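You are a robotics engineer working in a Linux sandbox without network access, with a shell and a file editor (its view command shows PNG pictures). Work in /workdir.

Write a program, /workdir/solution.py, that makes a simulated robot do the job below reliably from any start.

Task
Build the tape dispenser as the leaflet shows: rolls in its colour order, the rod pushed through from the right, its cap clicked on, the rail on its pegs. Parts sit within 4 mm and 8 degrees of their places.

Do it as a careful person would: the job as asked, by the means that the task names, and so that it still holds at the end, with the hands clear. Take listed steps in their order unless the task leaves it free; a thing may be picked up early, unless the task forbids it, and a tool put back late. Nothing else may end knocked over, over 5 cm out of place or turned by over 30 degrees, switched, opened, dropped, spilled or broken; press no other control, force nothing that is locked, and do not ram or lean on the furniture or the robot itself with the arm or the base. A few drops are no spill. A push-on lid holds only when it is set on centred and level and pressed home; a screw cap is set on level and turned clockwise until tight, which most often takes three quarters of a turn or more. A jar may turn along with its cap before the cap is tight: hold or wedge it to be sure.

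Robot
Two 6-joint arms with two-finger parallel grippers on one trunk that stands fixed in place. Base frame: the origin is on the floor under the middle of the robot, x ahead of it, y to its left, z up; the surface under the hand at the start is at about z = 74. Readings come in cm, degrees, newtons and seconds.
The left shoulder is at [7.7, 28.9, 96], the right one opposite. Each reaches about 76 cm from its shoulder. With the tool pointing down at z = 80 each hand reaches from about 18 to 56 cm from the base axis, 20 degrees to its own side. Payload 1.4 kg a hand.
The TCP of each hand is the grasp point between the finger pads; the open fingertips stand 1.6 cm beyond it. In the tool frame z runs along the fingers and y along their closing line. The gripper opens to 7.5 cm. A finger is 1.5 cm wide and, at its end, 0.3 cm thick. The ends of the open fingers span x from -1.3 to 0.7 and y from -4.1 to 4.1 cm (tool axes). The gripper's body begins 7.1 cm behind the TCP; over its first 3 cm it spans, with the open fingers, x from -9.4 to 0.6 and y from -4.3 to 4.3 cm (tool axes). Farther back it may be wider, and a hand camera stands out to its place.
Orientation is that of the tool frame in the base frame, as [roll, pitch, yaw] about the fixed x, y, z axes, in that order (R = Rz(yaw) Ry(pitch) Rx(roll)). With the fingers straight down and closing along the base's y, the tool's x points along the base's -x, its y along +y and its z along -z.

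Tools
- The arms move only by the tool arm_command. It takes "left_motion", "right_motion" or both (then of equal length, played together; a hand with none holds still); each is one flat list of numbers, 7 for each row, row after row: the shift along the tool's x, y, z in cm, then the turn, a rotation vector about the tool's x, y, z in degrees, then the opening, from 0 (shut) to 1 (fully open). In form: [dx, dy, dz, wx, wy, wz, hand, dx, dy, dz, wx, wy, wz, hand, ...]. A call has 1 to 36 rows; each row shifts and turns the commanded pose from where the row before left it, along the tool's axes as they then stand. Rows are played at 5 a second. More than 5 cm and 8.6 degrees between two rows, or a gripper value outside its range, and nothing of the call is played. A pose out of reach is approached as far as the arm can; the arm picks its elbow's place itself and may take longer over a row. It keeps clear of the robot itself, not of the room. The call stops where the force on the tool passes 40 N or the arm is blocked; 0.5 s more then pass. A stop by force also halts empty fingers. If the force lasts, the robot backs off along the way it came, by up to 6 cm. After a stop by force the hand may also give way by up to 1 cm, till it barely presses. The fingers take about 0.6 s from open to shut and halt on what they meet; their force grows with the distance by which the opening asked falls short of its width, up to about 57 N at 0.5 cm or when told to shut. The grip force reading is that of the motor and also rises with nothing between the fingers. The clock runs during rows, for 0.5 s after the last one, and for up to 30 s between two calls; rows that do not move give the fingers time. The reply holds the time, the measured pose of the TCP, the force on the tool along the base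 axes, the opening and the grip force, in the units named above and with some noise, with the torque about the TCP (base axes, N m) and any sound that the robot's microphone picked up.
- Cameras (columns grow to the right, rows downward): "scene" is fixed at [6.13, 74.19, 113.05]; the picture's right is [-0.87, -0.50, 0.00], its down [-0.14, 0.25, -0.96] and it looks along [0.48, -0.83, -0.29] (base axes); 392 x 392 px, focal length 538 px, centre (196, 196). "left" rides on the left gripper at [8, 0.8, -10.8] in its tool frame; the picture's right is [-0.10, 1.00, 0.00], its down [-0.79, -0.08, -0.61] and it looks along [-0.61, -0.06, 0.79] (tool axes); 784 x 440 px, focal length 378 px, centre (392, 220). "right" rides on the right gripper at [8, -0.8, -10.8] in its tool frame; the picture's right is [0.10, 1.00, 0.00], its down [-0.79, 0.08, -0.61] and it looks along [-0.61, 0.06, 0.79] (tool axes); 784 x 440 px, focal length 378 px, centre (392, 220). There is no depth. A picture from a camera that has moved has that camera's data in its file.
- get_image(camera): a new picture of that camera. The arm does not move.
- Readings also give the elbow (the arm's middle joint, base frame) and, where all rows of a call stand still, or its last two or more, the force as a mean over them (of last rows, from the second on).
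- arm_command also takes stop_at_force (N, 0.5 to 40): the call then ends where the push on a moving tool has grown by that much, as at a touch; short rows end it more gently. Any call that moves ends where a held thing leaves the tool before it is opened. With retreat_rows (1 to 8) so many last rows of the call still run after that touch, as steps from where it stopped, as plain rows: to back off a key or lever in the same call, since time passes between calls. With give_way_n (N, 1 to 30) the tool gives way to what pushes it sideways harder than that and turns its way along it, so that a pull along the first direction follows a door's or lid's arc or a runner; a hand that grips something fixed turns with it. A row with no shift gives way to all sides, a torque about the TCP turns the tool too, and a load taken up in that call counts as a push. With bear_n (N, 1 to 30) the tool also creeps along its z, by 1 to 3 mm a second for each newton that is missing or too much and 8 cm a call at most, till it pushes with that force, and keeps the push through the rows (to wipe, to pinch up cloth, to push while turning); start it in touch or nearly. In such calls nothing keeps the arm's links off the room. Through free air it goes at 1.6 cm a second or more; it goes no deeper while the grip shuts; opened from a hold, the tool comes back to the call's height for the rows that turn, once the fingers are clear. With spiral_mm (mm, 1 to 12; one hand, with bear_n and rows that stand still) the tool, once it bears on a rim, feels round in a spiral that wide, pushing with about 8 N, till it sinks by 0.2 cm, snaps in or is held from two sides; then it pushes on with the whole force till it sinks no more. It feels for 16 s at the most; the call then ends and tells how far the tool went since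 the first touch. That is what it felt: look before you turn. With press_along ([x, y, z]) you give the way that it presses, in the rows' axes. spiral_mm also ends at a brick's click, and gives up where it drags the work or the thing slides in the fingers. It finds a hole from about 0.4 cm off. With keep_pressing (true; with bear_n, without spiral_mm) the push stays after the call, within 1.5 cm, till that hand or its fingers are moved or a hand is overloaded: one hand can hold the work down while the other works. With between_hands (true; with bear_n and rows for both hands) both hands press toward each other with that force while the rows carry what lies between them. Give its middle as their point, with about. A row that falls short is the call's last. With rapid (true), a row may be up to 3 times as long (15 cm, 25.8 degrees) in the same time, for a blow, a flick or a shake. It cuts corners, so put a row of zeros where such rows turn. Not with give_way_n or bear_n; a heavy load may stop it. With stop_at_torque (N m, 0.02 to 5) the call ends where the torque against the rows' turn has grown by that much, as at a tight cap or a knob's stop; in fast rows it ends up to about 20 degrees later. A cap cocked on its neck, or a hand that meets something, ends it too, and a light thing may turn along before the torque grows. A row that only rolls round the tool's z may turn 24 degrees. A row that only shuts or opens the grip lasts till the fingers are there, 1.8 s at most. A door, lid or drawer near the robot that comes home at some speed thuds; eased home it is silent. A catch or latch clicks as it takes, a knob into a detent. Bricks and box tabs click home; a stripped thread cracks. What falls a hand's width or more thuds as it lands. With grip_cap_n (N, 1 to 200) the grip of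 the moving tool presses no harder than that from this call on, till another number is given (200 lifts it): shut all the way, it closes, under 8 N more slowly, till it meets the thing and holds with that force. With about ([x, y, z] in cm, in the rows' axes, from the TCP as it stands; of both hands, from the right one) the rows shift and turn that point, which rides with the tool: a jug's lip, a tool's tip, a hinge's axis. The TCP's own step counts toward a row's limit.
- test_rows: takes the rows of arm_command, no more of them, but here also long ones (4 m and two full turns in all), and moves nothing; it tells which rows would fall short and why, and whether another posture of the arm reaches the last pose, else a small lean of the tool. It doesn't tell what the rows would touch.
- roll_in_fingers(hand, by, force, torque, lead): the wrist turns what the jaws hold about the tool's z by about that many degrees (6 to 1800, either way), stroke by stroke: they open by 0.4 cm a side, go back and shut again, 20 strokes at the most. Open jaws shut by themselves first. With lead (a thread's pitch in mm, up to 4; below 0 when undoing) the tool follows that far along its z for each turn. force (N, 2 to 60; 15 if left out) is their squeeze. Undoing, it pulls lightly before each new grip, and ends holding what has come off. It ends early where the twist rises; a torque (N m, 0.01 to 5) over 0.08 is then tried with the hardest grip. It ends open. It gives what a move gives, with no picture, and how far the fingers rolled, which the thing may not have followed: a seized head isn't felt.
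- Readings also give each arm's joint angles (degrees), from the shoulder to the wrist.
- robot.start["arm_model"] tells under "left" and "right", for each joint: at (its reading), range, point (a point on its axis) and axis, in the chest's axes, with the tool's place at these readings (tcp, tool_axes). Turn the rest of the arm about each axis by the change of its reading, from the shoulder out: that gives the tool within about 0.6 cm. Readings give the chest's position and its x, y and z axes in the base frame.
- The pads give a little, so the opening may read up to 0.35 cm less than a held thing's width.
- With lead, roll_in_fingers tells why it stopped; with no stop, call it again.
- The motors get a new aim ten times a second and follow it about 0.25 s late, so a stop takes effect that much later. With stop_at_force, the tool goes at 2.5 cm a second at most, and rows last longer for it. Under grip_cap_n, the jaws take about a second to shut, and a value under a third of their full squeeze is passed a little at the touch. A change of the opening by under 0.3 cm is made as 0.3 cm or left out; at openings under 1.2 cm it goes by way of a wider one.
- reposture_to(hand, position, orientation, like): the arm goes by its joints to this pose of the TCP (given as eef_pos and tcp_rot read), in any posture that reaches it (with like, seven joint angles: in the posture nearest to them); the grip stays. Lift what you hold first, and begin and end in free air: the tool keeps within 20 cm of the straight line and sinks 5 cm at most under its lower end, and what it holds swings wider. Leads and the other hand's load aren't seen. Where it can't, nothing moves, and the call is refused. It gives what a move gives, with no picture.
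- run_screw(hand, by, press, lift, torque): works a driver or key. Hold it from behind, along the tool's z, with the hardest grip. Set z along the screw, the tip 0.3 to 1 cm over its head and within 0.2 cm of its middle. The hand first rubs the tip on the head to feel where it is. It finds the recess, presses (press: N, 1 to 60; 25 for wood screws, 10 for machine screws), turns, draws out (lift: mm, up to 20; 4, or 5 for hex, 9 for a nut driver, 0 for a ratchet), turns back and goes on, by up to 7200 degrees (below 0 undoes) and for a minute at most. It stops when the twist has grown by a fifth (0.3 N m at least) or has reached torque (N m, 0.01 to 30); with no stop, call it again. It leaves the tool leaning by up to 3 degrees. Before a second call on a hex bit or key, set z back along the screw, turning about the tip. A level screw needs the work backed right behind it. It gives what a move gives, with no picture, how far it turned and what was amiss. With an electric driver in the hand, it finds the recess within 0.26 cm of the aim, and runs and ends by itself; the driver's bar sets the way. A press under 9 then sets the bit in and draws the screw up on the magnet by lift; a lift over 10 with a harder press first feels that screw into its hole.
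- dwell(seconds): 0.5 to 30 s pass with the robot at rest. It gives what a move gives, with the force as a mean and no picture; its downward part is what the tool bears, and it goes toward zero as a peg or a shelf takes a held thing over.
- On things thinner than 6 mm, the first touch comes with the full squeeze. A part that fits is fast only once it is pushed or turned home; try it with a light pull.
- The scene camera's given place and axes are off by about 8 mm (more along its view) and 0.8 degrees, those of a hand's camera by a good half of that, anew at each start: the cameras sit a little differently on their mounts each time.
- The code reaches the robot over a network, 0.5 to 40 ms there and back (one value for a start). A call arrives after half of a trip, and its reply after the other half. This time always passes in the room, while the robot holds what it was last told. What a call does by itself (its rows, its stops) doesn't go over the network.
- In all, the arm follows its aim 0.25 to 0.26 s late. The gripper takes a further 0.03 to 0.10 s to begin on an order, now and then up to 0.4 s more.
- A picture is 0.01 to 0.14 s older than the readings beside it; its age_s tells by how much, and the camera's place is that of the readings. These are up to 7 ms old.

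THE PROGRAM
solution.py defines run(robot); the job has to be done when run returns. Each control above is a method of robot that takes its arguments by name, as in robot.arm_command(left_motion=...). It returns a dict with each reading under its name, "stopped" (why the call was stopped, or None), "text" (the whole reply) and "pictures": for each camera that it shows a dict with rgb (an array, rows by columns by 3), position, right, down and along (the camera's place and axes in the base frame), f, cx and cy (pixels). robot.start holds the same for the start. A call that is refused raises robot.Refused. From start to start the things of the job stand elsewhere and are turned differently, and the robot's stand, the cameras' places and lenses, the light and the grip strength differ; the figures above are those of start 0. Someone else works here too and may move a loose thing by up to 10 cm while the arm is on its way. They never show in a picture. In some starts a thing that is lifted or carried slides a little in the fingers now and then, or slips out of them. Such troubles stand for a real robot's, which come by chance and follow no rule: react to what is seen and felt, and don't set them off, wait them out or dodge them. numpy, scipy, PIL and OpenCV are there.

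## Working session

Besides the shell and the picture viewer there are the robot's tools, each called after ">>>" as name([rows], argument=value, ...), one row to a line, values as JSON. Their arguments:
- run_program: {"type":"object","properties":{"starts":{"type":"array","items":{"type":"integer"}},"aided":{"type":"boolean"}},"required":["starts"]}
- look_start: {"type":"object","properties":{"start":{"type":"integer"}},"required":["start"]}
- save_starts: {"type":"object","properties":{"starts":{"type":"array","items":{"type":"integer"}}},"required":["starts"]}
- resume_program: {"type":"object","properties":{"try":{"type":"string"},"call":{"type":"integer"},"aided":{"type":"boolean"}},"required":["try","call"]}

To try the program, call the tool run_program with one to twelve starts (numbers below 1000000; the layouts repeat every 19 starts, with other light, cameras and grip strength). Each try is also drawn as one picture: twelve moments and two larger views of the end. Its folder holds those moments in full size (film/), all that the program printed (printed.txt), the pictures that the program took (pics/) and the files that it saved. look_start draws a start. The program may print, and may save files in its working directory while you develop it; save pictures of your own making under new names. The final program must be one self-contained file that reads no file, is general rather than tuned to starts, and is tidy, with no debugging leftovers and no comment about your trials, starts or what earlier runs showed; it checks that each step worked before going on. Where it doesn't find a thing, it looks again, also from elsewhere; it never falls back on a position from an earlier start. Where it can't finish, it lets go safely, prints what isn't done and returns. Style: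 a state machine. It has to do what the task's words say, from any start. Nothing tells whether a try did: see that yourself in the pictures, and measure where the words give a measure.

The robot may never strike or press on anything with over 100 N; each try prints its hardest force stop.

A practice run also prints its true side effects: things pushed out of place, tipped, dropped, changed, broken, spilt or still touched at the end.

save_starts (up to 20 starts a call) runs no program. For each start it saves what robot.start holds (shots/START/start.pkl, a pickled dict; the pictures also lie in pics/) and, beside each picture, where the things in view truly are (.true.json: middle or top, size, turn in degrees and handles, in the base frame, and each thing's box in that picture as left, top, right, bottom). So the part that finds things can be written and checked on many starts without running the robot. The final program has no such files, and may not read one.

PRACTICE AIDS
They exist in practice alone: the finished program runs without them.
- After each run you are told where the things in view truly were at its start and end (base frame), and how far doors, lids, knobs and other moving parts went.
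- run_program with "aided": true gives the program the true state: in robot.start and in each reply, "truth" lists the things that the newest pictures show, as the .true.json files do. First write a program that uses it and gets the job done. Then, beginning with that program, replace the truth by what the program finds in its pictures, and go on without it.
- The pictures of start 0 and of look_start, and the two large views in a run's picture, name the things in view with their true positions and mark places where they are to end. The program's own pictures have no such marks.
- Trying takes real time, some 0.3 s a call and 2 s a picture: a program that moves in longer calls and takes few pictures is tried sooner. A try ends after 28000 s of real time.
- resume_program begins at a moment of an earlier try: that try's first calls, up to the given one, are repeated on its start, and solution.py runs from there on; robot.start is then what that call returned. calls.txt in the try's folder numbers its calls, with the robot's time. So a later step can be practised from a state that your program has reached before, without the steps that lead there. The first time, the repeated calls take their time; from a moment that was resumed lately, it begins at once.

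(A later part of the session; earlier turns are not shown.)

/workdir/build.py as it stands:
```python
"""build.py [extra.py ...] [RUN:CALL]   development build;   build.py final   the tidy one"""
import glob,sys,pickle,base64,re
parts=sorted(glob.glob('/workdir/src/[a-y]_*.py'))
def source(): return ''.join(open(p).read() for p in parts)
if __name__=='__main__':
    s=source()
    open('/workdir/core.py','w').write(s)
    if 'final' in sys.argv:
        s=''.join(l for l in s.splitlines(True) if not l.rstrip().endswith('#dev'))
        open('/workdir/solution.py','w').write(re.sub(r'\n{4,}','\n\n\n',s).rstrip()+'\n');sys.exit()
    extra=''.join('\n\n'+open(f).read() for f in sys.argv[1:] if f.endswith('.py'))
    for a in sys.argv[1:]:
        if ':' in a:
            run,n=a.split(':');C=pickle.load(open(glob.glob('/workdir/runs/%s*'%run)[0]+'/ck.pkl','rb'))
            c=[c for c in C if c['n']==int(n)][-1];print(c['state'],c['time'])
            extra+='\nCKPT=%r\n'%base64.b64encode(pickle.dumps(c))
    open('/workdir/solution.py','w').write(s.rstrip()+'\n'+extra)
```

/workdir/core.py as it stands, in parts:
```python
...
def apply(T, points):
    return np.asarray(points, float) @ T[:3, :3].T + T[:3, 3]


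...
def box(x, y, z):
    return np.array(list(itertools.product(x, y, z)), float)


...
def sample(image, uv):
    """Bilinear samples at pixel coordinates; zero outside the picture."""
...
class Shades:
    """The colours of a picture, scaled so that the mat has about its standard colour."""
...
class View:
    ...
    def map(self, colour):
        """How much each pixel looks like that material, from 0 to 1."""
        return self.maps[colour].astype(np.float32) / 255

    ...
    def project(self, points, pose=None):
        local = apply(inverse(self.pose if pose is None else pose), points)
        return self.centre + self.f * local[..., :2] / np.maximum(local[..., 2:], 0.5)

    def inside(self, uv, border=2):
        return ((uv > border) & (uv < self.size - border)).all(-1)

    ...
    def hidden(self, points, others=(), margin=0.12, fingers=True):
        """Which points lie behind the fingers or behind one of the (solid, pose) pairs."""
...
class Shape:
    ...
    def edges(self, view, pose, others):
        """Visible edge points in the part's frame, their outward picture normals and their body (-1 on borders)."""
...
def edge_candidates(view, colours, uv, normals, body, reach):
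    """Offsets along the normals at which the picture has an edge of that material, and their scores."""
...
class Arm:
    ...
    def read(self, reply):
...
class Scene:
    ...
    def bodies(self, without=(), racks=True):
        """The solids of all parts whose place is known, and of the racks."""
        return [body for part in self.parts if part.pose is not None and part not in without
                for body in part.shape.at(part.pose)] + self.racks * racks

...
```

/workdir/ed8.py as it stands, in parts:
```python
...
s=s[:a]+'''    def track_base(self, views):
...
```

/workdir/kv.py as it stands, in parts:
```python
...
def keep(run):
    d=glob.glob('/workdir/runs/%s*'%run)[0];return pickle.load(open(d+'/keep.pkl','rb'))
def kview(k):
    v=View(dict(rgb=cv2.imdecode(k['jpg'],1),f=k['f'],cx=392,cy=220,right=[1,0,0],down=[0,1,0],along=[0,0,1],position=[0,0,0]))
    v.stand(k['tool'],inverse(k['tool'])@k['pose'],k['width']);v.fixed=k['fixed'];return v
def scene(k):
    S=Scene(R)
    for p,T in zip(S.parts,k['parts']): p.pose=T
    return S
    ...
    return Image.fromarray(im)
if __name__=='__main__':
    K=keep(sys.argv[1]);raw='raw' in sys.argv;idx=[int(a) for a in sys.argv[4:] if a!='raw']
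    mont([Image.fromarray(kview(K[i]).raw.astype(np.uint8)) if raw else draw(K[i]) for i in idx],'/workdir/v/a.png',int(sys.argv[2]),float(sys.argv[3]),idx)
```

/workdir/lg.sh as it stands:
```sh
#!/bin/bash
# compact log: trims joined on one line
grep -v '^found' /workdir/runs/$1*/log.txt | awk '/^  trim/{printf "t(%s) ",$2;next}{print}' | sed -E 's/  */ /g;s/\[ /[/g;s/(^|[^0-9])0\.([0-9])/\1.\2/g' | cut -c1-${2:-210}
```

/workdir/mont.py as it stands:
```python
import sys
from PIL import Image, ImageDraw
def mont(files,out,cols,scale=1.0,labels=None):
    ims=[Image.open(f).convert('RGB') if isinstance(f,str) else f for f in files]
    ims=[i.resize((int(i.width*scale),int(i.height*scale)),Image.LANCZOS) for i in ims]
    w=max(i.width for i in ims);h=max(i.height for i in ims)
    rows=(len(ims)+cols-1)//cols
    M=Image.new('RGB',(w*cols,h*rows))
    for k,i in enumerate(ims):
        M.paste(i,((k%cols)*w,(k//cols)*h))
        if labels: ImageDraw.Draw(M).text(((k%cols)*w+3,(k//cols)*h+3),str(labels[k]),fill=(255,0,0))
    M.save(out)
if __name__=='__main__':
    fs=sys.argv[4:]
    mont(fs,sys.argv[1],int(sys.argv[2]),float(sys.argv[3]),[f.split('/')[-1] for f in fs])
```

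>>> run_program(starts=[90,93,94,98,99])

```text
start 90: the program ran to its end; ended at 780 s after 377 calls; force stops 0; side effects: none; picture: runs/066_start90/film.png
truly, at the start (base frame, cm): dispenser base middle [43.4, -3.4, 76.8], turned 103.0 degrees; divider middle [40.6, 30.2, 78.5], turned -90.0 degrees; divider middle [40.6, 26.2, 78.5], turned -90.0 degrees; divider middle [40.6, 22.2, 78.5], turned -90.0 degrees; divider middle [40.6, 18.2, 78.5], turned -90.0 degrees; divider middle [40.6, 14.2, 78.5], turned -90.0 degrees; divider middle [40.6, 10.2, 78.5], turned -90.0 degrees; washi tape middle [27.2, -35.6, 77.2], turned -178.0 degrees; washi tape middle [27.2, -46.8, 77.2], turned -178.0 degrees; washi tape middle [27.1, -24.4, 77.2], turned -178.0 degrees; washi tape middle [27.2, -41.2, 77.2], turned -178.0 degrees; washi tape middle [27.1, -30.0, 77.2], turned -178.0 degrees; dispenser rod middle [45.2, -35.0, 76.2], turned -98.0 degrees; front rail middle [24.5, -2.9, 76.3], turned 66.0 degrees; end cap middle [27.6, 14.1, 76.2], turned -90.0 degrees; blue project board middle [32.6, -8.4, 75.1], turned -90.0 degrees
truly, at the end (base frame, cm): dispenser base middle [29.9, 0.3, 76.8], turned -95.0 degrees; divider middle [31.9, 9.0, 80.0], turned -95.0 degrees; divider middle [31.5, 5.0, 80.0], turned -95.0 degrees; divider middle [31.3, 1.6, 80.0], turned -95.0 degrees; divider middle [30.9, -1.8, 80.0], turned -95.0 degrees; divider middle [30.7, -5.2, 80.0], turned -95.0 degrees; divider middle [30.4, -8.4, 80.0], turned -95.0 degrees; washi tape middle [30.8, -3.4, 79.8], turned -5.0 degrees; washi tape middle [30.5, -6.8, 79.8], turned -5.0 degrees; dispenser rod middle [40.5, 31.4, 76.3], turned 30.0 degrees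; front rail middle [20.9, 13.8, 76.3], turned 91.0 degrees; end cap middle [27.6, 14.1, 76.2], turned -90.0 degrees; blue project board middle [32.6, -8.4, 75.1], turned -90.0 degrees; folded teal t-shirt middle [49.6, -68.2, 77.1], turned -89.0 degrees; folded teal t-shirt middle [49.9, -67.8, 75.0], turned -91.0 degrees
take_rod: the rod does not show in the fingers
take_rod: the rod does not show in the fingers
take_rod: the rod is not where it was
survey: the base is not to be seen
survey: the base is not to be seen
survey: the base is not to be seen
survey: the base is not to be seen
Not done: the rod is not built in; the cap is not built in; the rail is not built in; the rod is not home; the cap is not clicked on.

start 93: the program ran to its end; ended at 1083 s after 633 calls; force stops 0; side effects: none; picture: runs/066_start93/film.png
truly, at the start (base frame, cm): dispenser base middle [43.2, -5.8, 76.8], turned 71.0 degrees; divider middle [45.6, 29.0, 78.5], turned -89.0 degrees; divider middle [45.7, 25.0, 78.5], turned -89.0 degrees; divider middle [45.7, 21.0, 78.5], turned -89.0 degrees; divider middle [45.8, 17.0, 78.5], turned -89.0 degrees; divider middle [45.8, 13.0, 78.5], turned -89.0 degrees; divider middle [45.9, 9.0, 78.5], turned -89.0 degrees; washi tape middle [32.9, -36.8, 77.2], turned -179.0 degrees; washi tape middle [33.0, -48.0, 77.2], turned -179.0 degrees; washi tape middle [32.8, -25.6, 77.2], turned -179.0 degrees; washi tape middle [33.0, -42.4, 77.2], turned -179.0 degrees; washi tape middle [32.8, -31.2, 77.2], turned -179.0 degrees; dispenser rod middle [50.9, -36.1, 76.2], turned -93.0 degrees; front rail middle [31.7, -11.7, 76.3], turned -93.0 degrees; end cap middle [32.8, 12.9, 76.2], turned -89.0 degrees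; blue project board middle [38.1, -9.6, 75.1], turned -89.0 degrees
truly, at the end (base frame, cm): dispenser base middle [32.1, 0.2, 76.8], turned -94.0 degrees; divider middle [33.9, 8.6, 80.0], turned -94.0 degrees; divider middle [33.7, 5.3, 80.0], turned -94.0 degrees; divider middle [33.4, 1.8, 80.0], turned -94.0 degrees; divider middle [33.2, -1.6, 80.0], turned -94.0 degrees; divider middle [33.0, -4.9, 80.0], turned -94.0 degrees; divider middle [32.7, -8.3, 80.0], turned -94.0 degrees; washi tape middle [33.8, 6.9, 79.8], turned -4.0 degrees; washi tape middle [33.5, 3.7, 79.8], turned -4.0 degrees; washi tape middle [33.3, 0.3, 79.8], turned -4.0 degrees; washi tape middle [33.1, -3.1, 79.8], turned -4.0 degrees; washi tape middle [32.9, -6.5, 79.8], turned -4.0 degrees; dispenser rod middle [33.4, -0.2, 79.8], turned -4.0 degrees; front rail middle [28.5, 0.5, 79.0], turned -94.0 degrees; end cap middle [34.1, 10.1, 79.8], turned 176.0 degrees; blue project board middle [38.1, -9.5, 75.1], turned -89.0 degrees
set_rail: the rail does not go onto its pegs
The dispenser is built.

start 94: the program ran to its end; ended at 1339 s after 779 calls; force stops 0; side effects: none; picture: runs/066_start94/film.png
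truly, at the start (base frame, cm): dispenser base middle [43.8, -12.8, 76.8], turned -91.0 degrees; divider middle [41.0, 29.1, 78.5], turned -91.0 degrees; divider middle [41.0, 25.1, 78.5], turned -91.0 degrees; divider middle [41.0, 21.1, 78.5], turned -91.0 degrees; divider middle [40.9, 17.1, 78.5], turned -91.0 degrees; divider middle [40.9, 13.1, 78.5], turned -91.0 degrees; divider middle [40.8, 9.1, 78.5], turned -91.0 degrees; washi tape middle [26.9, -36.5, 77.2], turned 175.0 degrees; washi tape middle [26.8, -47.7, 77.2], turned 175.0 degrees; washi tape middle [27.0, -25.3, 77.2], turned 175.0 degrees; washi tape middle [26.9, -42.1, 77.2], turned 175.0 degrees; washi tape middle [27.0, -30.9, 77.2], turned 175.0 degrees; dispenser rod middle [44.9, -36.2, 76.2], turned -98.0 degrees; front rail middle [21.9, -6.3, 76.3], turned 102.0 degrees; end cap middle [27.9, 13.2, 76.2], turned -91.0 degrees; blue project board middle [32.7, -9.3, 75.1], turned -91.0 degrees
truly, at the end (base frame, cm): dispenser base middle [29.5, 0.1, 76.8], turned -95.0 degrees; divider middle [31.4, 8.5, 80.0], turned -95.0 degrees; divider middle [31.1, 5.1, 80.0], turned -95.0 degrees; divider middle [30.8, 1.7, 80.0], turned -95.0 degrees; divider middle [30.6, -1.7, 80.0], turned -95.0 degrees; divider middle [30.3, -5.1, 80.0], turned -95.0 degrees; divider middle [30.0, -8.4, 80.0], turned -95.0 degrees; washi tape middle [31.2, 6.8, 79.8], turned -5.0 degrees; washi tape middle [30.9, 3.6, 79.8], turned 175.0 degrees; washi tape middle [30.7, 0.2, 79.8], turned -5.0 degrees; washi tape middle [30.4, -3.2, 79.8], turned 175.0 degrees; washi tape middle [30.1, -6.6, 79.8], turned -5.0 degrees; dispenser rod middle [30.8, -0.2, 79.8], turned -5.0 degrees; front rail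 middle [25.9, 0.4, 79.0], turned 85.0 degrees; end cap middle [31.6, 10.0, 79.8], turned -5.0 degrees; blue project board middle [32.7, -9.2, 75.1], turned -91.0 degrees
set_rail: the rail does not go onto its pegs
set_rail: the rail does not go onto its pegs
set_rail: the rail does not go onto its pegs
The dispenser is built.

start 98: the program ran to its end; ended at 1065 s after 647 calls; force stops 0; side effects: none; picture: runs/066_start98/film.png
truly, at the start (base frame, cm): dispenser base middle [36.9, -11.3, 76.8], turned -90.0 degrees; divider middle [41.7, 36.0, 78.5], turned -90.0 degrees; divider middle [41.6, 32.0, 78.5], turned -90.0 degrees; divider middle [41.6, 28.0, 78.5], turned -90.0 degrees; divider middle [41.6, 24.0, 78.5], turned -90.0 degrees; divider middle [41.6, 20.0, 78.5], turned -90.0 degrees; divider middle [41.5, 16.0, 78.5], turned -90.0 degrees; washi tape middle [27.7, -29.6, 77.2], turned 175.0 degrees; washi tape middle [27.6, -40.8, 77.2], turned 175.0 degrees; washi tape middle [27.8, -18.4, 77.2], turned 175.0 degrees; washi tape middle [27.7, -35.2, 77.2], turned 175.0 degrees; washi tape middle [27.7, -24.0, 77.2], turned 175.0 degrees; dispenser rod middle [45.7, -29.3, 76.2], turned -92.0 degrees; front rail middle [24.0, 4.9, 76.3], turned -59.0 degrees; end cap middle [28.6, 20.0, 76.2], turned -90.0 degrees; blue project board middle [33.4, -2.5, 75.1], turned -90.0 degrees
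truly, at the end (base frame, cm): dispenser base middle [37.5, 2.6, 76.8], turned -95.0 degrees; divider middle [39.6, 11.0, 80.0], turned 85.0 degrees; divider middle [39.2, 7.6, 80.0], turned 85.0 degrees; divider middle [38.9, 4.2, 80.0], turned -95.0 degrees; divider middle [38.6, 0.8, 80.0], turned -95.0 degrees; divider middle [38.2, -2.6, 80.0], turned -95.0 degrees; divider middle [38.0, -5.9, 80.0], turned -95.0 degrees; washi tape middle [39.3, 9.2, 79.8], turned -5.0 degrees; washi tape middle [39.1, 6.1, 79.8], turned 175.0 degrees; washi tape middle [38.7, 2.4, 79.8], turned 175.0 degrees; washi tape middle [38.4, -0.7, 79.8], turned 175.0 degrees; washi tape middle [38.1, -4.1, 79.8], turned -5.0 degrees; dispenser rod middle [38.8, 2.2, 79.8], turned -6.0 degrees; front rail middle [33.9, 2.9, 79.0], turned -96.0 degrees; end cap middle [39.8, 12.4, 79.8], turned -6.0 degrees; folded teal t-shirt middle [49.5, -63.2, 77.1], turned -89.0 degrees
home_rod: the rod does not go home
The dispenser is built.

start 99: the program ran to its end; ended at 1646 s after 935 calls; force stops 0; side effects: none; picture: runs/066_start99/film.png
truly, at the start (base frame, cm): dispenser base middle [53.1, 7.2, 76.8], turned 103.0 degrees; divider middle [49.4, 46.9, 78.5], turned -90.0 degrees; divider middle [49.4, 42.9, 78.5], turned -90.0 degrees; divider middle [49.5, 38.9, 78.5], turned -90.0 degrees; divider middle [49.5, 34.9, 78.5], turned -90.0 degrees; divider middle [49.5, 30.9, 78.5], turned -90.0 degrees; divider middle [49.6, 26.9, 78.5], turned -90.0 degrees; washi tape middle [36.4, -18.9, 77.2], turned 178.0 degrees; washi tape middle [36.5, -30.1, 77.2], turned 178.0 degrees; washi tape middle [36.4, -7.7, 77.2], turned 178.0 degrees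; washi tape middle [36.5, -24.5, 77.2], turned 178.0 degrees; washi tape middle [36.4, -13.3, 77.2], turned 178.0 degrees; dispenser rod middle [54.4, -18.2, 76.2], turned -98.0 degrees; front rail middle [35.0, 18.8, 76.3], turned -69.0 degrees; end cap middle [36.5, 30.8, 76.2], turned -90.0 degrees; folded teal t-shirt middle [59.6, -53.2, 77.1], turned -89.0 degrees
truly, at the end (base frame, cm): dispenser base middle [28.3, 3.8, 76.8], turned -94.0 degrees; divider middle [30.0, 12.2, 80.0], turned 86.0 degrees; divider middle [29.8, 8.8, 80.0], turned 86.0 degrees; divider middle [29.6, 5.5, 80.0], turned 86.0 degrees; divider middle [29.4, 2.1, 80.0], turned 86.0 degrees; divider middle [29.1, -1.4, 80.0], turned -94.0 degrees; divider middle [28.9, -4.7, 80.0], turned -94.0 degrees; washi tape middle [29.9, 10.7, 79.8], turned -4.0 degrees; washi tape middle [29.7, 7.3, 79.8], turned -4.0 degrees; washi tape middle [29.5, 3.9, 79.8], turned -4.0 degrees; washi tape middle [29.2, 0.6, 79.8], turned -4.0 degrees; washi tape middle [29.0, -2.9, 79.8], turned -4.0 degrees; dispenser rod middle [29.6, 3.3, 79.8], turned -4.0 degrees; front rail middle [24.7, 4.0, 79.0], turned -94.0 degrees; end cap middle [30.2, 13.6, 79.8], turned -4.0 degrees; blue project board middle [41.8, 8.5, 75.1], turned -90.0 degrees
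set_divider: the divider does not go into its slot
set_divider: the divider does not go into its slot
set_rail: the rail does not go onto its pegs
set_rail: the rail does not go onto its pegs
set_rail: the rail does not go onto its pegs
The dispenser is built.
```

```bash
cd /workdir && ./lg.sh 066_start90 130 | sed -n '/== take_rod/,$p' | grep -v '^relocate \(divider\|.* roll\)' | head -90
```

```text
== take_rod call 258 t 534.20
chose rod right .74 .50
look 66 right True [.09 -.02 .2 ] 543.40
relocate rod [.01 -.03 0. -.02 0. .05] .78 74
at grasp [-.05 .05 .01 .03 .15 .05]
gripped 2.26 54.00 [-.01 .1 -.01 .23 .05 .18]
lifted 2.26 [-.08 -0. -.11 -0. .67 .07] [.4, .3, -2.9]
look 67 right True [-.1 0. -.08] 555.40
hold [.03 -.03 .01 .04 -0. -.15] .32 140
TROUBLE take_rod the rod does not show in the fingers
== recover call 267 t 555.40
== survey call 267 t 555.40
look 68 left True [-.01 -.01 -.06] 561.00
look 69 left True [-.13 -.02 -0. ] 565.50
look 70 left True [.02 -.11 .03] 570.20
look 71 left True [-.03 -.02 -.01] 575.00
look 72 left True [.06 -.04 -.03] 580.30
relocate base [-0. -.05 0. 0. 0. -.07] .90 879
relocate cap [-.02 -.01 .05 0. 0. -.3 ] .89 416
relocate rail [-0. -.01 0. 0. 0. -.08] .85 345
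== take_rod call 278 t 583.00
look 73 right True [-.08 .03 -.09] 584.30
hold [-.01 -.04 .05 .18 -.01 .08] .40 139
TROUBLE take_rod the rod does not show in the fingers
== recover call 280 t 584.30
== survey call 280 t 584.30
look 74 left True [-.03 .03 -.06] 589.90
look 75 left True [-.14 0. -.01] 594.40
look 76 left True [.04 -.08 .01] 598.90
look 77 left True [-.02 .02 -.01] 603.50
look 78 left True [.08 -.03 -.02] 608.80
relocate base [0. -.01 0. 0. 0. -0. ] .85 872
relocate cap [.01 0. -.01 0. 0. .44] .90 412
relocate rail [-0. .01 0. 0. 0. .03] .87 343
== take_rod call 291 t 611.60
look 79 right True [-.03 .02 -.08] 612.80
hold [-.02 -.02 -.02 -.11 .01 .15] .52 141
look 80 left True [.04 .01 -.01] 620.40
relocate rod [-.06 -.64 -.39 -1.96 .15 -.01] .84 222
at grasp [-.04 .01 .04 .19 .14 .24]
gripped .86 53.70 [-.09 0. -.16 .01 .25 .14]
look 81 right True [.03 -.04 .02] 632.30
relocate rod [-.1 -.14 .01 -.18 .01 .24] .33 175
TROUBLE take_rod the rod is not where it was
== recover call 303 t 632.30
== survey call 304 t 633.60
look 82 right True [-.02 -.02 .1 ] 640.40
look 83 right True [.09 .04 .13] 643.40
look 84 right True [-.02 -.01 .05] 648.00
look 85 right True [.1 -.03 .02] 653.30
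relocate base [.01 -0. 0. 0. 0. -.09] .19 198
relocate cap [0. 0. 0. 0. 0. 0.] .00 0
relocate rail [0. 0. 0. 0. 0. 0.] .00 0
look 86 right True [.01 .01 .07] 658.70
look 87 right True [-.02 .08 .07] 661.20
look 88 right True [.12 -.01 -.03] 664.80
relocate cap [0. 0. 0. 0. 0. 0.] .00 0
relocate rail [0. 0. 0. 0. 0. 0.] .00 0
TROUBLE survey the base is not to be seen
== recover call 321 t 668.30
== survey call 321 t 668.30
look 89 right True [-.06 .02 .1 ] 671.00
look 90 right True [.08 .06 .15] 674.10
look 91 right True [.01 .05 .02] 678.60
look 92 right True [.12 -.06 .02] 684.00
relocate cap [0. 0. 0. 0. 0. 0.] .00 0
relocate rail [0. 0. 0. 0. 0. 0.] .00 0
look 93 right True [.01 .04 .06] 689.40
look 94 right True [-.02 .08 .06] 691.90
look 95 right True [.07 -.01 -.02] 695.50
relocate cap [0. 0. 0. 0. 0. 0.] .00 0
relocate rail [0. 0. 0. 0. 0. 0.] .00 0
TROUBLE survey the base is not to be seen
== recover call 337 t 699.00
== survey call 337 t 699.00
look 96 right True [-.07 .02 .08] 701.70
look 97 right True [.05 .08 .13] 704.80
look 98 right True [-.03 .05 .02] 709.40
look 99 right True [.08 -.07 .03] 714.70
relocate cap [0. 0. 0. 0. 0. 0.] .00 0
relocate rail [0. 0. 0. 0. 0. 0.] .00 0
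look 100 right True [-.01 0. .06] 720.00
look 101 right True [-.03 .07 .06] 722.60
look 102 right True [.06 .01 -.03] 726.20
relocate cap [0. 0. 0. 0. 0. 0.] .00 0
relocate rail [0. 0. 0. 0. 0. 0.] .00 0
TROUBLE survey the base is not to be seen
== recover call 353 t 729.70
== survey call 353 t 729.70
look 103 right True [-.07 -0. .06] 732.40
```

```bash
cd /workdir && for r in 93 94 99; do echo "#### $r"; ./lg.sh 066_start$r 110 | sed -n '/== set_rail/,$p' | grep -E '^(==|chose|hold|track|poise|t\(|guided|pressed|seated|TROUBLE|gripped)' | sed -E 's/^(t\([^ ]*\) )+look.*//' | grep -v '^$' | grep -v '== \(recover\|survey\)' | head -48; done
```

```text
#### 93
== set_rail call 527 t 893.00
chose rail left .17 .17
gripped 1.33 34.30 [-.09 .23 -.18 .35 -.05 -.05]
hold [.06 -.06 .27 .16 -.72 .21] .96 165
track [0. -.02 -.11] .85 231 -.3/.86 -1.4/.36 -.5/.83 -.4/.64 -.4/.92 -.8/.97
poise [-1.75 -.15 1.16 -1.83 -.15 1.18]
hold [-.01 -.04 .04 .05 .62 -.02] .98 165
track [-0. -0. -.04] .80 257 1.3/.94 .0/.00 -.4/.96 -.1/.84 1.7/.97 -.7/.95
poise [.04 -.1 .03 .01 -.1 -.01]
hold [-0. -0. -0. -.07 .05 0. ] .97 165
track [-0. -0. -.06] .81 257 1.3/.90 .0/.00 -.3/.93 -.1/.72 1.5/.94 -.8/.92
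poise [-.12 0. -0. -.06 0. -.07]
hold [0. .03 0. .15 .07 -.03] .97 165
track [-0. -0. .05] .77 256 1.3/.91 .0/.00 -.3/.91 -.1/.76 1.8/.97 -.8/.97
poise [-.1 .07 -.12 -.07 .07 -.12]
guided [.05 .03 1.16 .09 -.01 -.01]
pressed 2 steps 4.2 N short 1.98 False
pressed 6 steps 11.6 N short 2.06 False
pressed 10 steps 19.0 N short 2.12 False
guided [.05 -.11 -.05 -.05 .19 .02]
TROUBLE set_rail the rail does not go onto its pegs
== set_rail call 607 t 1034.70
hold [.01 -.01 0. .49 -.19 -.16] .96 166
track [-.02 -.01 -.06] .87 227 -.3/.76 -1.3/.21 -.3/.82 -.3/.78 -.2/.95 -.4/.95
poise [-1.71 .15 .88 -1.79 .14 1.12]
hold [-.04 -.15 .03 -.69 -.19 -.35] .98 164
track [-.01 -.01 -.03] .84 255 .0/.79 .0/.00 -.1/.98 .0/.84 1.9/.97 -.0/.96
poise [.03 -.08 .19 .04 -.08 .02]
guided [.01 .11 -0. .17 -.41 .04]
pressed 3 steps 5.5 N short .67 False
track [0. 0. .01] .73 303 -.5/.70 3.0/.83 -.4/.90 -.3/.79 -.2/.97 -.2/.96
seated rail [.01 .07 .04 -.02 -0. 0. ] .92 168
== inspect call 629 t 1067.60
track [.09 -.01 -.36] .72 163 -.0/1.00 -.1/.99 -.0/.99 -.1/.99 -.2/.96 -.1/.98
== end call 633 t 1082.70
#### 94
== set_rail call 519 t 872.50
chose rail left .17 .17
gripped 1.31 35.90 [-.08 -.06 -.11 -.22 -.11 .06]
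hold [.03 .11 .01 .72 .08 .59] .95 150
track [-.08 -0. .01] .79 202 .5/.79 -.1/.78 -.2/.80 2.7/.66 1.8/.84 -.8/.94
poise [-1.24 .19 .56 -1.44 .18 .89]
hold [-0. -.06 .02 -.02 .27 -.03] .80 169
track [-.02 -.01 .08] .76 196 -.0/.82 -.2/.79 -.2/.78 .5/.40 .1/.97 -.8/.90
poise [.36 .12 .04 .37 .12 .02]
hold [-0. -0. .02 .06 -.18 .02] .84 170
track [-0. -0. -.02] .70 200 .2/.75 -.2/.77 -.1/.80 .7/.09 .0/.83 -.9/.89
poise [.01 .04 -.11 -.05 .04 -.09]
guided [0. -.05 1.22 .04 -.09 .22]
pressed 2 steps 4.1 N short 2.01 False
pressed 6 steps 11.5 N short 2.08 False
pressed 10 steps 19.2 N short 2.15 False
guided [-.02 .12 -.31 .39 .21 .01]
TROUBLE set_rail the rail does not go onto its pegs
== set_rail call 597 t 1014.10
hold [-.01 .02 -.03 .43 .04 -.16] .99 152
track [-.03 -0. .08] .79 225 -.2/.89 -.2/.75 -.3/.76 2.3/.72 .2/.96 -.4/.85
poise [-1.91 .23 .43 -2.04 .22 .89]
hold [0. -.04 .06 .14 .19 .11] .90 169
track [-0. -.01 -.07] .69 198 -.2/.84 -.2/.75 -.0/.85 .7/.27 .0/.86 -.4/.88
poise [.23 .11 -.08 .15 .11 -.03]
hold [-0. -.02 -.01 -.16 -.07 -.02] .83 169
track [.01 0. -.06] .70 203 -.3/.80 -.2/.81 -.2/.68 .2/.12 -.0/.86 -.5/.90
poise [-.12 -.06 -.14 -.08 -.06 -.14]
hold [0. .05 -.02 .11 -.1 .02] .85 169
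track [0. 0. .02] .68 202 -.1/.81 -.2/.78 -.2/.79 -.0/.17 -.0/.88 -.4/.88
poise [-.1 .05 -.1 -.08 .05 -.05]
guided [-.04 -0. 1.2 .12 0. .02]
pressed 2 steps 4.1 N short 2.00 False
pressed 6 steps 11.5 N short 2.05 False
pressed 10 steps 19.2 N short 2.14 False
guided [.09 -.05 -.13 .16 .03 .11]
TROUBLE set_rail the rail does not go onto its pegs
== set_rail call 672 t 1149.00
hold [-0. -.01 .01 .41 .07 -.06] .99 146
track [-.02 -.01 -.05] .81 201 -.2/.86 -.2/.79 -.1/.82 3.0/.61 -.1/.97 -.4/.83
poise [-1.4 .16 .25 -1.68 .14 .94]
hold [0. -.07 .03 -.13 .01 .1 ] .83 169
track [.01 .01 .12] .72 202 .1/.83 -.2/.80 .0/.77 -.7/.21 .0/.81 -.4/.83
poise [0. .16 -.03 -.01 .16 -.03]
hold [.01 .07 0. .32 -.05 -.02] .84 169
track [-.01 -0. -.08] .72 202 .4/.78 -.2/.79 -.2/.75 -.7/.24 .0/.83 -.4/.90
poise [-.06 .08 -.06 -.12 .08 .04]
hold [-0. .01 -.01 -.03 -.02 .01] .82 169
#### 99
== set_rail call 666 t 1189.10
chose rail left .17 .17
gripped 1.32 35.60 [.03 -.07 .03 -.01 -.35 .01]
hold [.01 -.03 .09 .25 .76 -.12] .90 149
track [-.07 .04 -0. ] .53 201 -.7/.87 -1.1/.71 -1.6/.89 -1.2/.76 -.6/.83 -.1/.83
poise [-1.57 .01 .85 -1.58 .01 1.05]
hold [.01 -.17 -.15 -.44 -.44 -.14] .98 169
track [-.1 .01 -.07] .70 218 .2/.90 -.5/.78 -.9/.85 -.8/.58 -.2/.80 .1/.82
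poise [.2 -.17 .05 .2 -.17 -.06]
hold [-.03 .24 .03 -.53 1.16 0. ] .99 163
track [-.45 .04 -.15] .61 210 2.6/.64 -1.6/.62 3.6/.73 .5/.21 -.2/.81 .5/.80
poise [.43 .15 -.17 .39 .15 -.34]
hold [.02 -.14 .03 .55 -1.28 .03] .97 165
track [0. .01 -.01] .64 192 .0/.90 -.6/.72 2.8/.77 -.1/.31 .5/.77 -3.6/.58
poise [.19 -.05 -.08 .15 -.05 .03]
hold [0. .02 .02 .07 .06 -.01] .99 165
track [.01 -.01 -.03] .64 195 1.3/.77 -.9/.73 2.6/.74 -.4/.19 .3/.75 -3.7/.63
poise [.08 -.07 -.14 .08 -.07 -.07]
guided [.06 -.17 1.21 -.12 -.19 .01]
pressed 3 steps 5.9 N short 2.02 False
pressed 6 steps 11.6 N short 2.08 False
pressed 10 steps 19.0 N short 2.19 False
guided [.01 .03 -.16 -0. -.16 .06]
TROUBLE set_rail the rail does not go onto its pegs
== set_rail call 750 t 1331.10
hold [-.01 .01 -.18 -.3 .18 .08] .97 151
track [-.02 .01 -.14] .55 194 -.9/.92 -1.3/.72 -1.4/.89 -1.3/.74 -.4/.70 -.1/.68
poise [-1.81 -.2 .34 -1.89 -.2 .37]
hold [.01 -.06 .01 .22 -.58 .03] .95 166
track [-.09 -.01 .14] .69 195 1.4/.82 -1.1/.79 -.3/.82 .5/.50 -.1/.74 -.1/.75
poise [.09 -.1 -.05 .15 -.1 .1 ]
hold [.01 .07 -.07 -.74 .2 -.05] .99 167
track [-.41 .02 -.35] .60 212 4.3/.70 -1.6/.69 3.6/.74 -.3/.32 -.7/.75 .2/.77
poise [.53 .07 -.07 .44 .06 -.27]
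hold [0. -.16 -.02 .46 -.73 -.03] .99 168
track [-.01 .02 .01] .63 198 .3/.91 -.5/.74 3.2/.77 -1.2/.43 -.1/.73 .1/.80
poise [.11 -.11 -.01 .07 -.11 .07]
guided [.03 -.13 1.33 .26 -.23 .12]
pressed 3 steps 5.9 N short 2.10 False
pressed 6 steps 11.7 N short 2.21 False
pressed 10 steps 19.4 N short 2.33 False
guided [.01 0. -.09 .4 .1 .19]
TROUBLE set_rail the rail does not go onto its pegs
== set_rail call 823 t 1456.10
hold [-0. .15 .09 .93 .34 .02] .97 149
track [-.02 .02 -.21] .57 196 -.8/.84 -1.1/.69 -1.2/.92 -.9/.73 -.4/.73 -.1/.80
poise [-1.66 -.2 .27 -1.73 -.2 .56]
hold [.01 -.15 -.09 -.09 -.88 -.01] .99 169
```

```bash
cd /workdir && ls runs/066_start94 && for r in 94 99; do grep -E '^(look|== set_rail|guided)' runs/066_start$r/log.txt | sed -n '/== set_rail/,$p' | head -12 | cut -c1-60; done; cat dbg.py | head -30; python3 build.py xdev.py
```

```text
calls.txt
ck.pkl
film
film.png
keep.pkl
log.txt
pics
printed.txt
solution.py
trace.pkl
== set_rail call 519 t 872.50
look 109 left True [-0.12  0.08 -0.17] 876.40
look 110 left True [-0.22 -0.04 -0.24] 889.20
look 111 right True [ 0.   -0.12  0.09] 892.30
look 112 left True [ 0.03  0.07 -0.18] 902.30
look 113 right True [-0.06 -0.11  0.02] 892.30
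look 114 left True [ 0.05  0.1  -0.19] 912.30
look 115 right True [-0.08 -0.08  0.  ] 892.30
guided [ 0.   -0.05  1.22  0.04 -0.09  0.22]
guided [-0.02  0.12 -0.31  0.39  0.21  0.01]
look 116 left True [-0.22 -0.14 -0.15] 966.10
look 117 left True [-0.36 -0.24  0.02] 970.70
== set_rail call 666 t 1189.10
look 156 left True [-0.08  0.01 -0.02] 1192.90
look 157 left True [-0.09  0.08 -0.23] 1205.10
look 158 right True [ 0.03 -0.03  0.09] 1208.10
look 159 left True [-0.02  0.15 -0.06] 1213.50
look 160 right True [ 0.02 -0.09  0.06] 1208.10
look 161 left True [ 0.01  0.08 -0.28] 1221.20
look 162 right True [-0.02 -0.05  0.04] 1208.10
look 163 left True [-0.09  0.07 -0.1 ] 1224.20
look 164 right True [-0.03 -0.03  0.03] 1208.10
look 165 left True [-0.1   0.06 -0.13] 1229.60
look 166 right True [-0.05 -0.01  0.01] 1208.10
from core import *
from PIL import Image
from mont import mont
import pickle,json
np.set_printoptions(precision=2,suppress=True,linewidth=200)
def rpy(a): return (spin(Z,a[2])@spin(Y,a[1])@spin(X,a[0]))[:3,:3]
def overlay(view,items,zoom=2,crop=None,others=(),pad=25):
    im=cv2.resize(view.raw.astype(np.uint8),None,fx=zoom,fy=zoom,interpolation=cv2.INTER_CUBIC)
    allp=[]
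    for shape,pose in items:
        p,n,o=shape.edges(view,pose,others)
        if not len(p): continue
        uv=view.project(apply(pose,p));allp.append(uv)
        off,sc=edge_candidates(view,shape.colours,uv,n,o,4)
        val=(sc*np.exp(-.5*(off/1.2)**2)).max(1)
        for q,w in zip(uv,val):
            cv2.circle(im,(int(round((q[0]*zoom-.5)*16)),int(round((q[1]*zoom-.5)*16))),20,(0,255,0) if w>0.2 else (255,0,255),-1,cv2.LINE_AA,4)
    if crop is True and allp:
        a=np.vstack(allp);lo=np.maximum(a.min(0)-pad,0);hi=a.max(0)+pad;crop=(*lo,*hi)
    if crop is not None and crop is not True:
        x0,y0,x1,y1=[int(c*zoom) for c in crop];im=im[y0:y1,x0:x1]
    return Image.fromarray(im)
def finger_shape(width,outer,inner,tip):
    b=[]
    for s in (1,-1):
        o=np.array(outer)*[1,s,1]+[0,s*width/2,0];i=np.array(inner)*[1,s,1]+[0,s*width/2,0];t=np.array(tip)*[1,s,1]+[0,s*width/2,0]
        b+= [(o[::-s],X),(i[::s],-s*Y),(t[::s],X)]
    return Shape('dark',[box((0,.1),(0,.1),(-30,-29))],borders=b,spacing=0.15)
```

```bash
cd /workdir && cat > ov.py <<'E'
"""ov.py RUN cols zoom part idx... : supported (green) and unsupported (magenta) edges of parts"""
from kv import *
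def ov(k,names,zoom,pad=20):
    v=kview(k);S=scene(k);ims=[]
    im=cv2.resize(v.raw.astype(np.uint8),None,fx=zoom,fy=zoom,interpolation=cv2.INTER_CUBIC);allp=[]
    for part in S.parts:
        if part.pose is None or not any(n in part.name for n in names): continue
        p,n,o=part.shape.edges(v,part.pose,S.bodies([part]))
        if not len(p): continue
        uv=v.project(apply(part.pose,p));allp.append(uv)
        off,sc=edge_candidates(v,part.shape.colours,uv,n,o,4);val=(sc*np.exp(-.5*(off/1.2)**2)).max(1)
        for q,w in zip(uv,val): cv2.circle(im,(int(round((q[0]*zoom-.5)*16)),int(round((q[1]*zoom-.5)*16))),18,(0,200,0) if w>0.2 else (255,0,255),-1,cv2.LINE_AA,4)
    if allp:
        a=np.vstack(allp);lo=np.maximum(a.min(0)-pad,0)*zoom;hi=(a.max(0)+pad)*zoom;im=im[int(lo[1]):int(hi[1]),int(lo[0]):int(hi[0])]
    return Image.fromarray(im)
if __name__=='__main__':
    K=keep(sys.argv[1]);idx=[int(a) for a in sys.argv[5:]]
    mont([ov(K[i],sys.argv[4].split(','),float(sys.argv[3])) for i in idx],'/workdir/v/a.png',int(sys.argv[2]),1,idx)
E
python3 ov.py 066_start99 2 2 base,rail 161 162 165 166
```

```text
(no output)
```

View /workdir/v/a.png

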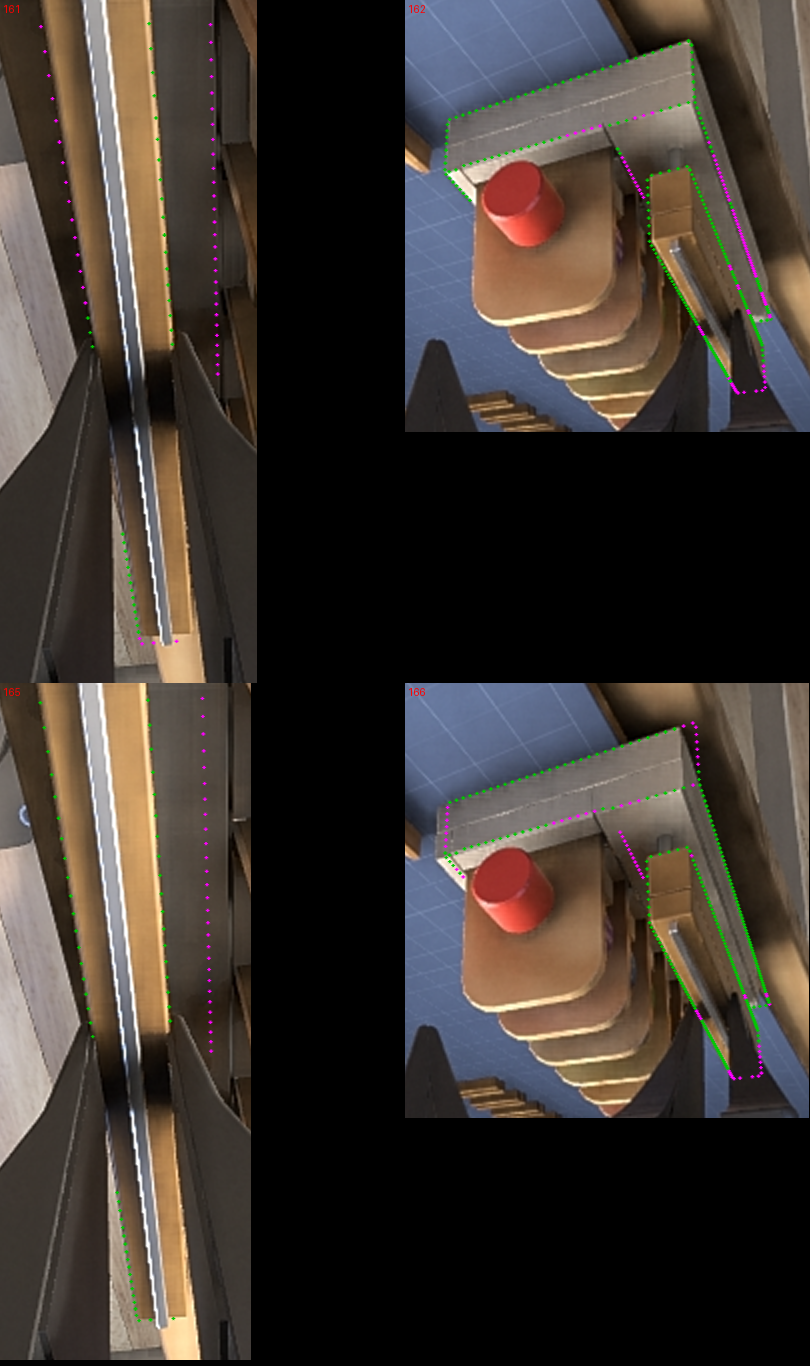

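```bash
cd /workdir && grep -E '^(look|== set_rail|guided)' runs/066_start93/log.txt | sed -n '/== set_rail/,$p' | head -12 | cut -c1-60; python3 - <<'E'
from ov import *
a=keep('066_start94');b=keep('066_start93')
import re
L=open('/workdir/runs/066_start93/log.txt').read().split('== set_rail')[1].split('guided')[0]
n=[int(x) for x in re.findall(r'look (\d+)',L)][-1]
mont([ov(a[115],['base','rail'],3),ov(b[n],['base','rail'],3)],'/workdir/v/a.png',2,1,[115,n])
E
```

```text
== set_rail call 527 t 893.00
look 115 left True [-0.04  0.17 -0.3 ] 902.20
look 116 left True [-0.09  0.08 -0.24] 912.80
look 117 right True [ 0.03 -0.07  0.04] 915.80
look 118 left True [ 0.03  0.09 -0.2 ] 925.60
look 119 right True [-0.02 -0.04 -0.02] 915.80
look 120 left True [-0.03  0.07 -0.19] 928.40
look 121 right True [-0.03 -0.03 -0.03] 915.80
look 122 left True [-0.    0.06 -0.19] 933.60
look 123 right True [-0.05 -0.03 -0.04] 915.80
guided [ 0.05  0.03  1.16  0.09 -0.01 -0.01]
guided [ 0.05 -0.11 -0.05 -0.05  0.19  0.02]
```

View /workdir/v/a.png

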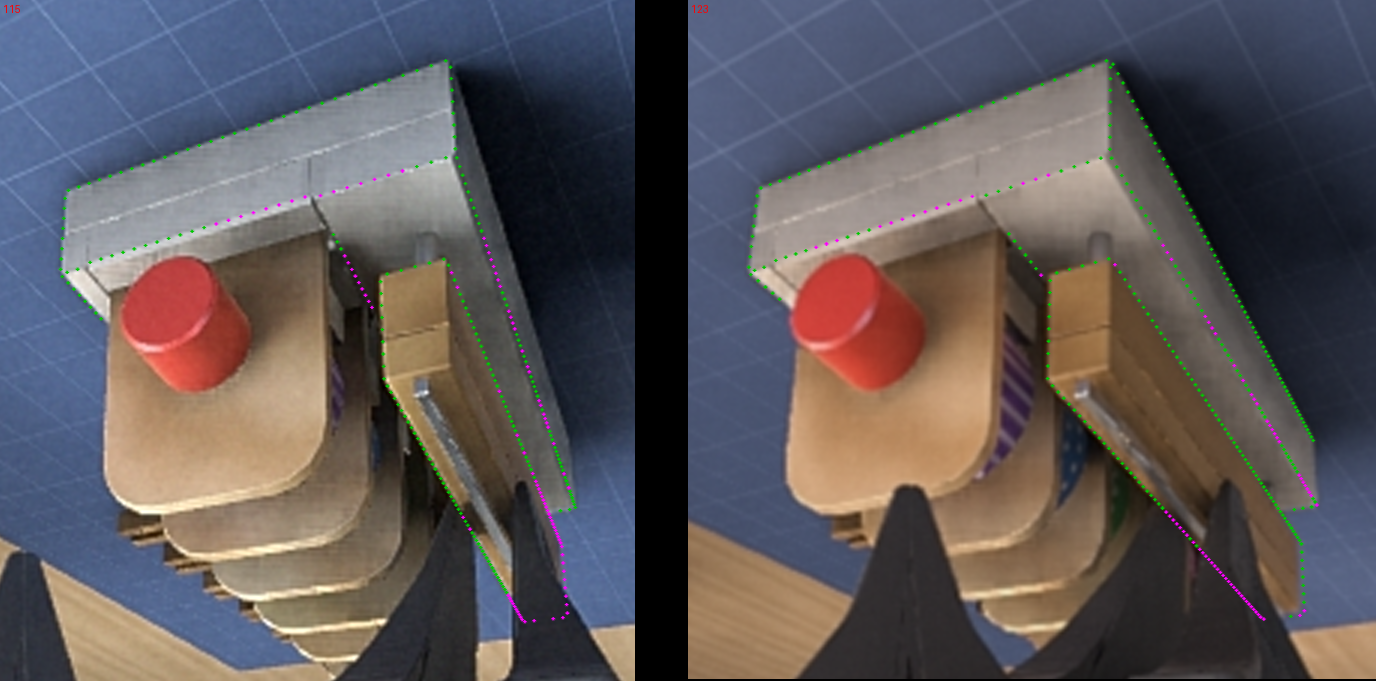

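```bash
cd /workdir && python3 - <<'E'
from ov import *
K=keep('066_start90')
ims=[]
for i in (67,85):
    v=kview(K[i]);print(i,v.gain)
    ims+=[Image.fromarray(v.raw),Image.fromarray(np.dstack([v.maps['white'],v.maps['steel'],v.maps['mat']]))]
mont(ims,'/workdir/v/a.png',2,0.8,[67,67,85,85])
# shades of base top and mat per look
for i in (3,9,60,64,68,69,82,85):
    k=K[i];v=kview(k);s=Shades(v.raw);S=scene(k);B=S.base.pose if S.base.pose is not None else scene(K[14]).base.pose
    P=apply(B,box(np.linspace(-4.5,-2,4),np.linspace(-9,9,12),(2.67,)));uv=v.project(P);ok=v.inside(uv)&~v.hidden(P,S.bodies([S.base]))
    m=v.map('mat')>0.5
    print(i,k['hand'],v.gain,'mat raw',np.median(v.raw[m],0) if m.any() else None,'mat w/t',[np.median(a[m]).round(2) for a in (s.warm,s.tint)],'base',ok.sum(),[np.median(sample(a,uv[ok])).round(2) for a in (s.warm,s.tint,s.light)] if ok.any() else '')
E
```

```text
67 [1. 1. 1.]
85 [1. 1. 1.]
3 left [1.25 1.31 1.31] mat raw [ 83.  92. 121.] mat w/t [np.float32(-0.39), np.float32(0.12)] base 48 [np.float32(0.1), np.float32(-0.04), np.float32(0.9)]
9 right [1. 1. 1.] mat raw [34. 43. 61.] mat w/t [np.float32(-0.49), np.float32(0.1)] base 48 [np.float32(0.04), np.float32(-0.02), np.float32(-0.27)]
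60 right [1. 1. 1.] mat raw [32. 40. 57.] mat w/t [np.float32(-0.49), np.float32(0.1)] base 12 [np.float32(0.11), np.float32(-0.02), np.float32(-0.8)]
64 right [1. 1. 1.] mat raw [32. 40. 57.] mat w/t [np.float32(-0.49), np.float32(0.11)] base 10 [np.float32(0.1), np.float32(-0.02), np.float32(-0.84)]
68 left [0.96 1.   1.01] mat raw [107. 118. 153.] mat w/t [np.float32(-0.38), np.float32(0.12)] base 48 [np.float32(0.15), np.float32(-0.01), np.float32(0.36)]
69 left [0.98 1.02 1.04] mat raw [104. 116. 149.] mat w/t [np.float32(-0.38), np.float32(0.12)] base 34 [np.float32(0.15), np.float32(-0.0), np.float32(0.31)]
82 right [1. 1. 1.] mat raw [32. 42. 59.] mat w/t [np.float32(-0.5), np.float32(0.1)] base 30 [np.float32(0.06), np.float32(0.0), np.float32(-1.19)]
85 right [1. 1. 1.] mat raw [34. 44. 62.] mat w/t [np.float32(-0.5), np.float32(0.1)] base 10 [np.float32(0.08), np.float32(-0.01), np.float32(-0.93)]
```

View /workdir/v/a.png

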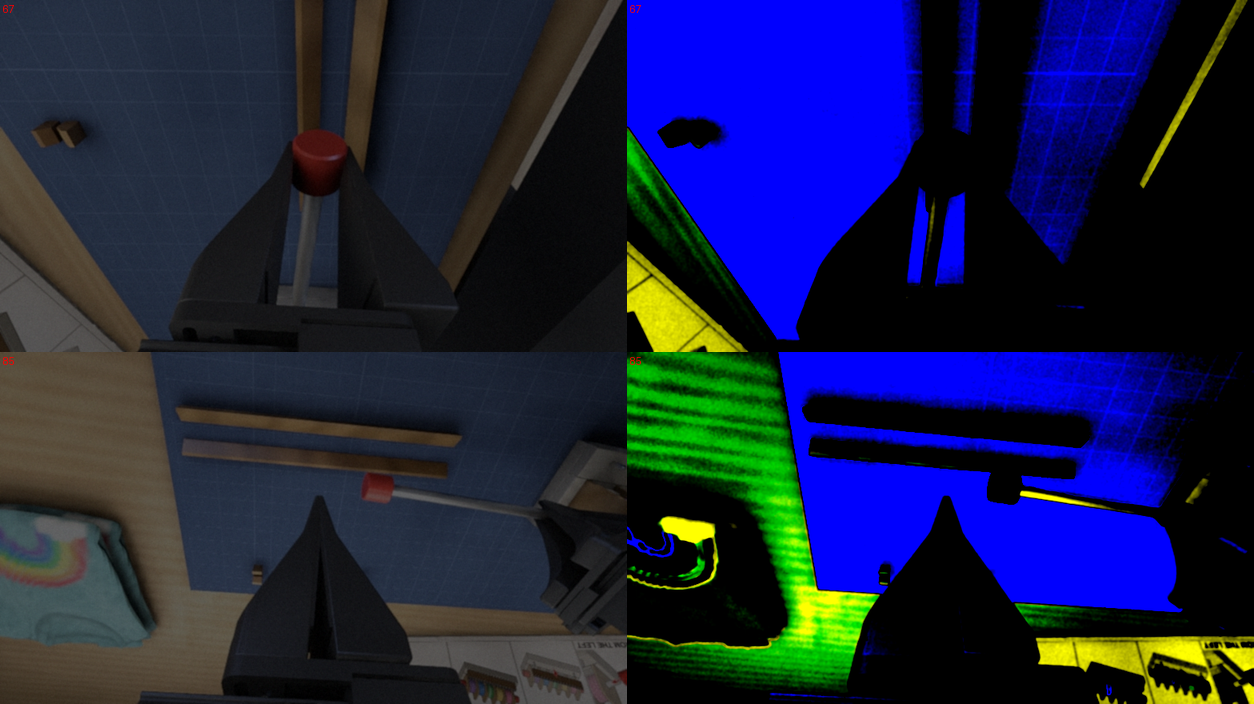

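>>> save_starts(starts=[200,201,202,203,204,205,206,207,208,209,210,211,212,213,214,215,216,217,218,219])

```text
shots/200: start.pkl, pics/000_scene.true.json, pics/000_right.true.json, pics/000_left.true.json
shots/201: start.pkl, pics/000_scene.true.json, pics/000_right.true.json, pics/000_left.true.json
shots/202: start.pkl, pics/000_scene.true.json, pics/000_right.true.json, pics/000_left.true.json
shots/203: start.pkl, pics/000_scene.true.json, pics/000_right.true.json, pics/000_left.true.json
shots/204: start.pkl, pics/000_scene.true.json, pics/000_right.true.json, pics/000_left.true.json
shots/205: start.pkl, pics/000_scene.true.json, pics/000_right.true.json, pics/000_left.true.json
shots/206: start.pkl, pics/000_scene.true.json, pics/000_right.true.json, pics/000_left.true.json
shots/207: start.pkl, pics/000_scene.true.json, pics/000_right.true.json, pics/000_left.true.json
shots/208: start.pkl, pics/000_scene.true.json, pics/000_right.true.json, pics/000_left.true.json
shots/209: start.pkl, pics/000_scene.true.json, pics/000_right.true.json, pics/000_left.true.json
shots/210: start.pkl, pics/000_scene.true.json, pics/000_right.true.json, pics/000_left.true.json
shots/211: start.pkl, pics/000_scene.true.json, pics/000_right.true.json, pics/000_left.true.json
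shots/212: start.pkl, pics/000_scene.true.json, pics/000_right.true.json, pics/000_left.true.json
shots/213: start.pkl, pics/000_scene.true.json, pics/000_right.true.json, pics/000_left.true.json
shots/214: start.pkl, pics/000_scene.true.json, pics/000_right.true.json, pics/000_left.true.json
shots/215: start.pkl, pics/000_scene.true.json, pics/000_right.true.json, pics/000_left.true.json
shots/216: start.pkl, pics/000_scene.true.json, pics/000_right.true.json, pics/000_left.true.json
shots/217: start.pkl, pics/000_scene.true.json, pics/000_right.true.json, pics/000_left.true.json
shots/218: start.pkl, pics/000_scene.true.json, pics/000_right.true.json, pics/000_left.true.json
shots/219: start.pkl, pics/000_scene.true.json, pics/000_right.true.json, pics/000_left.true.json
```

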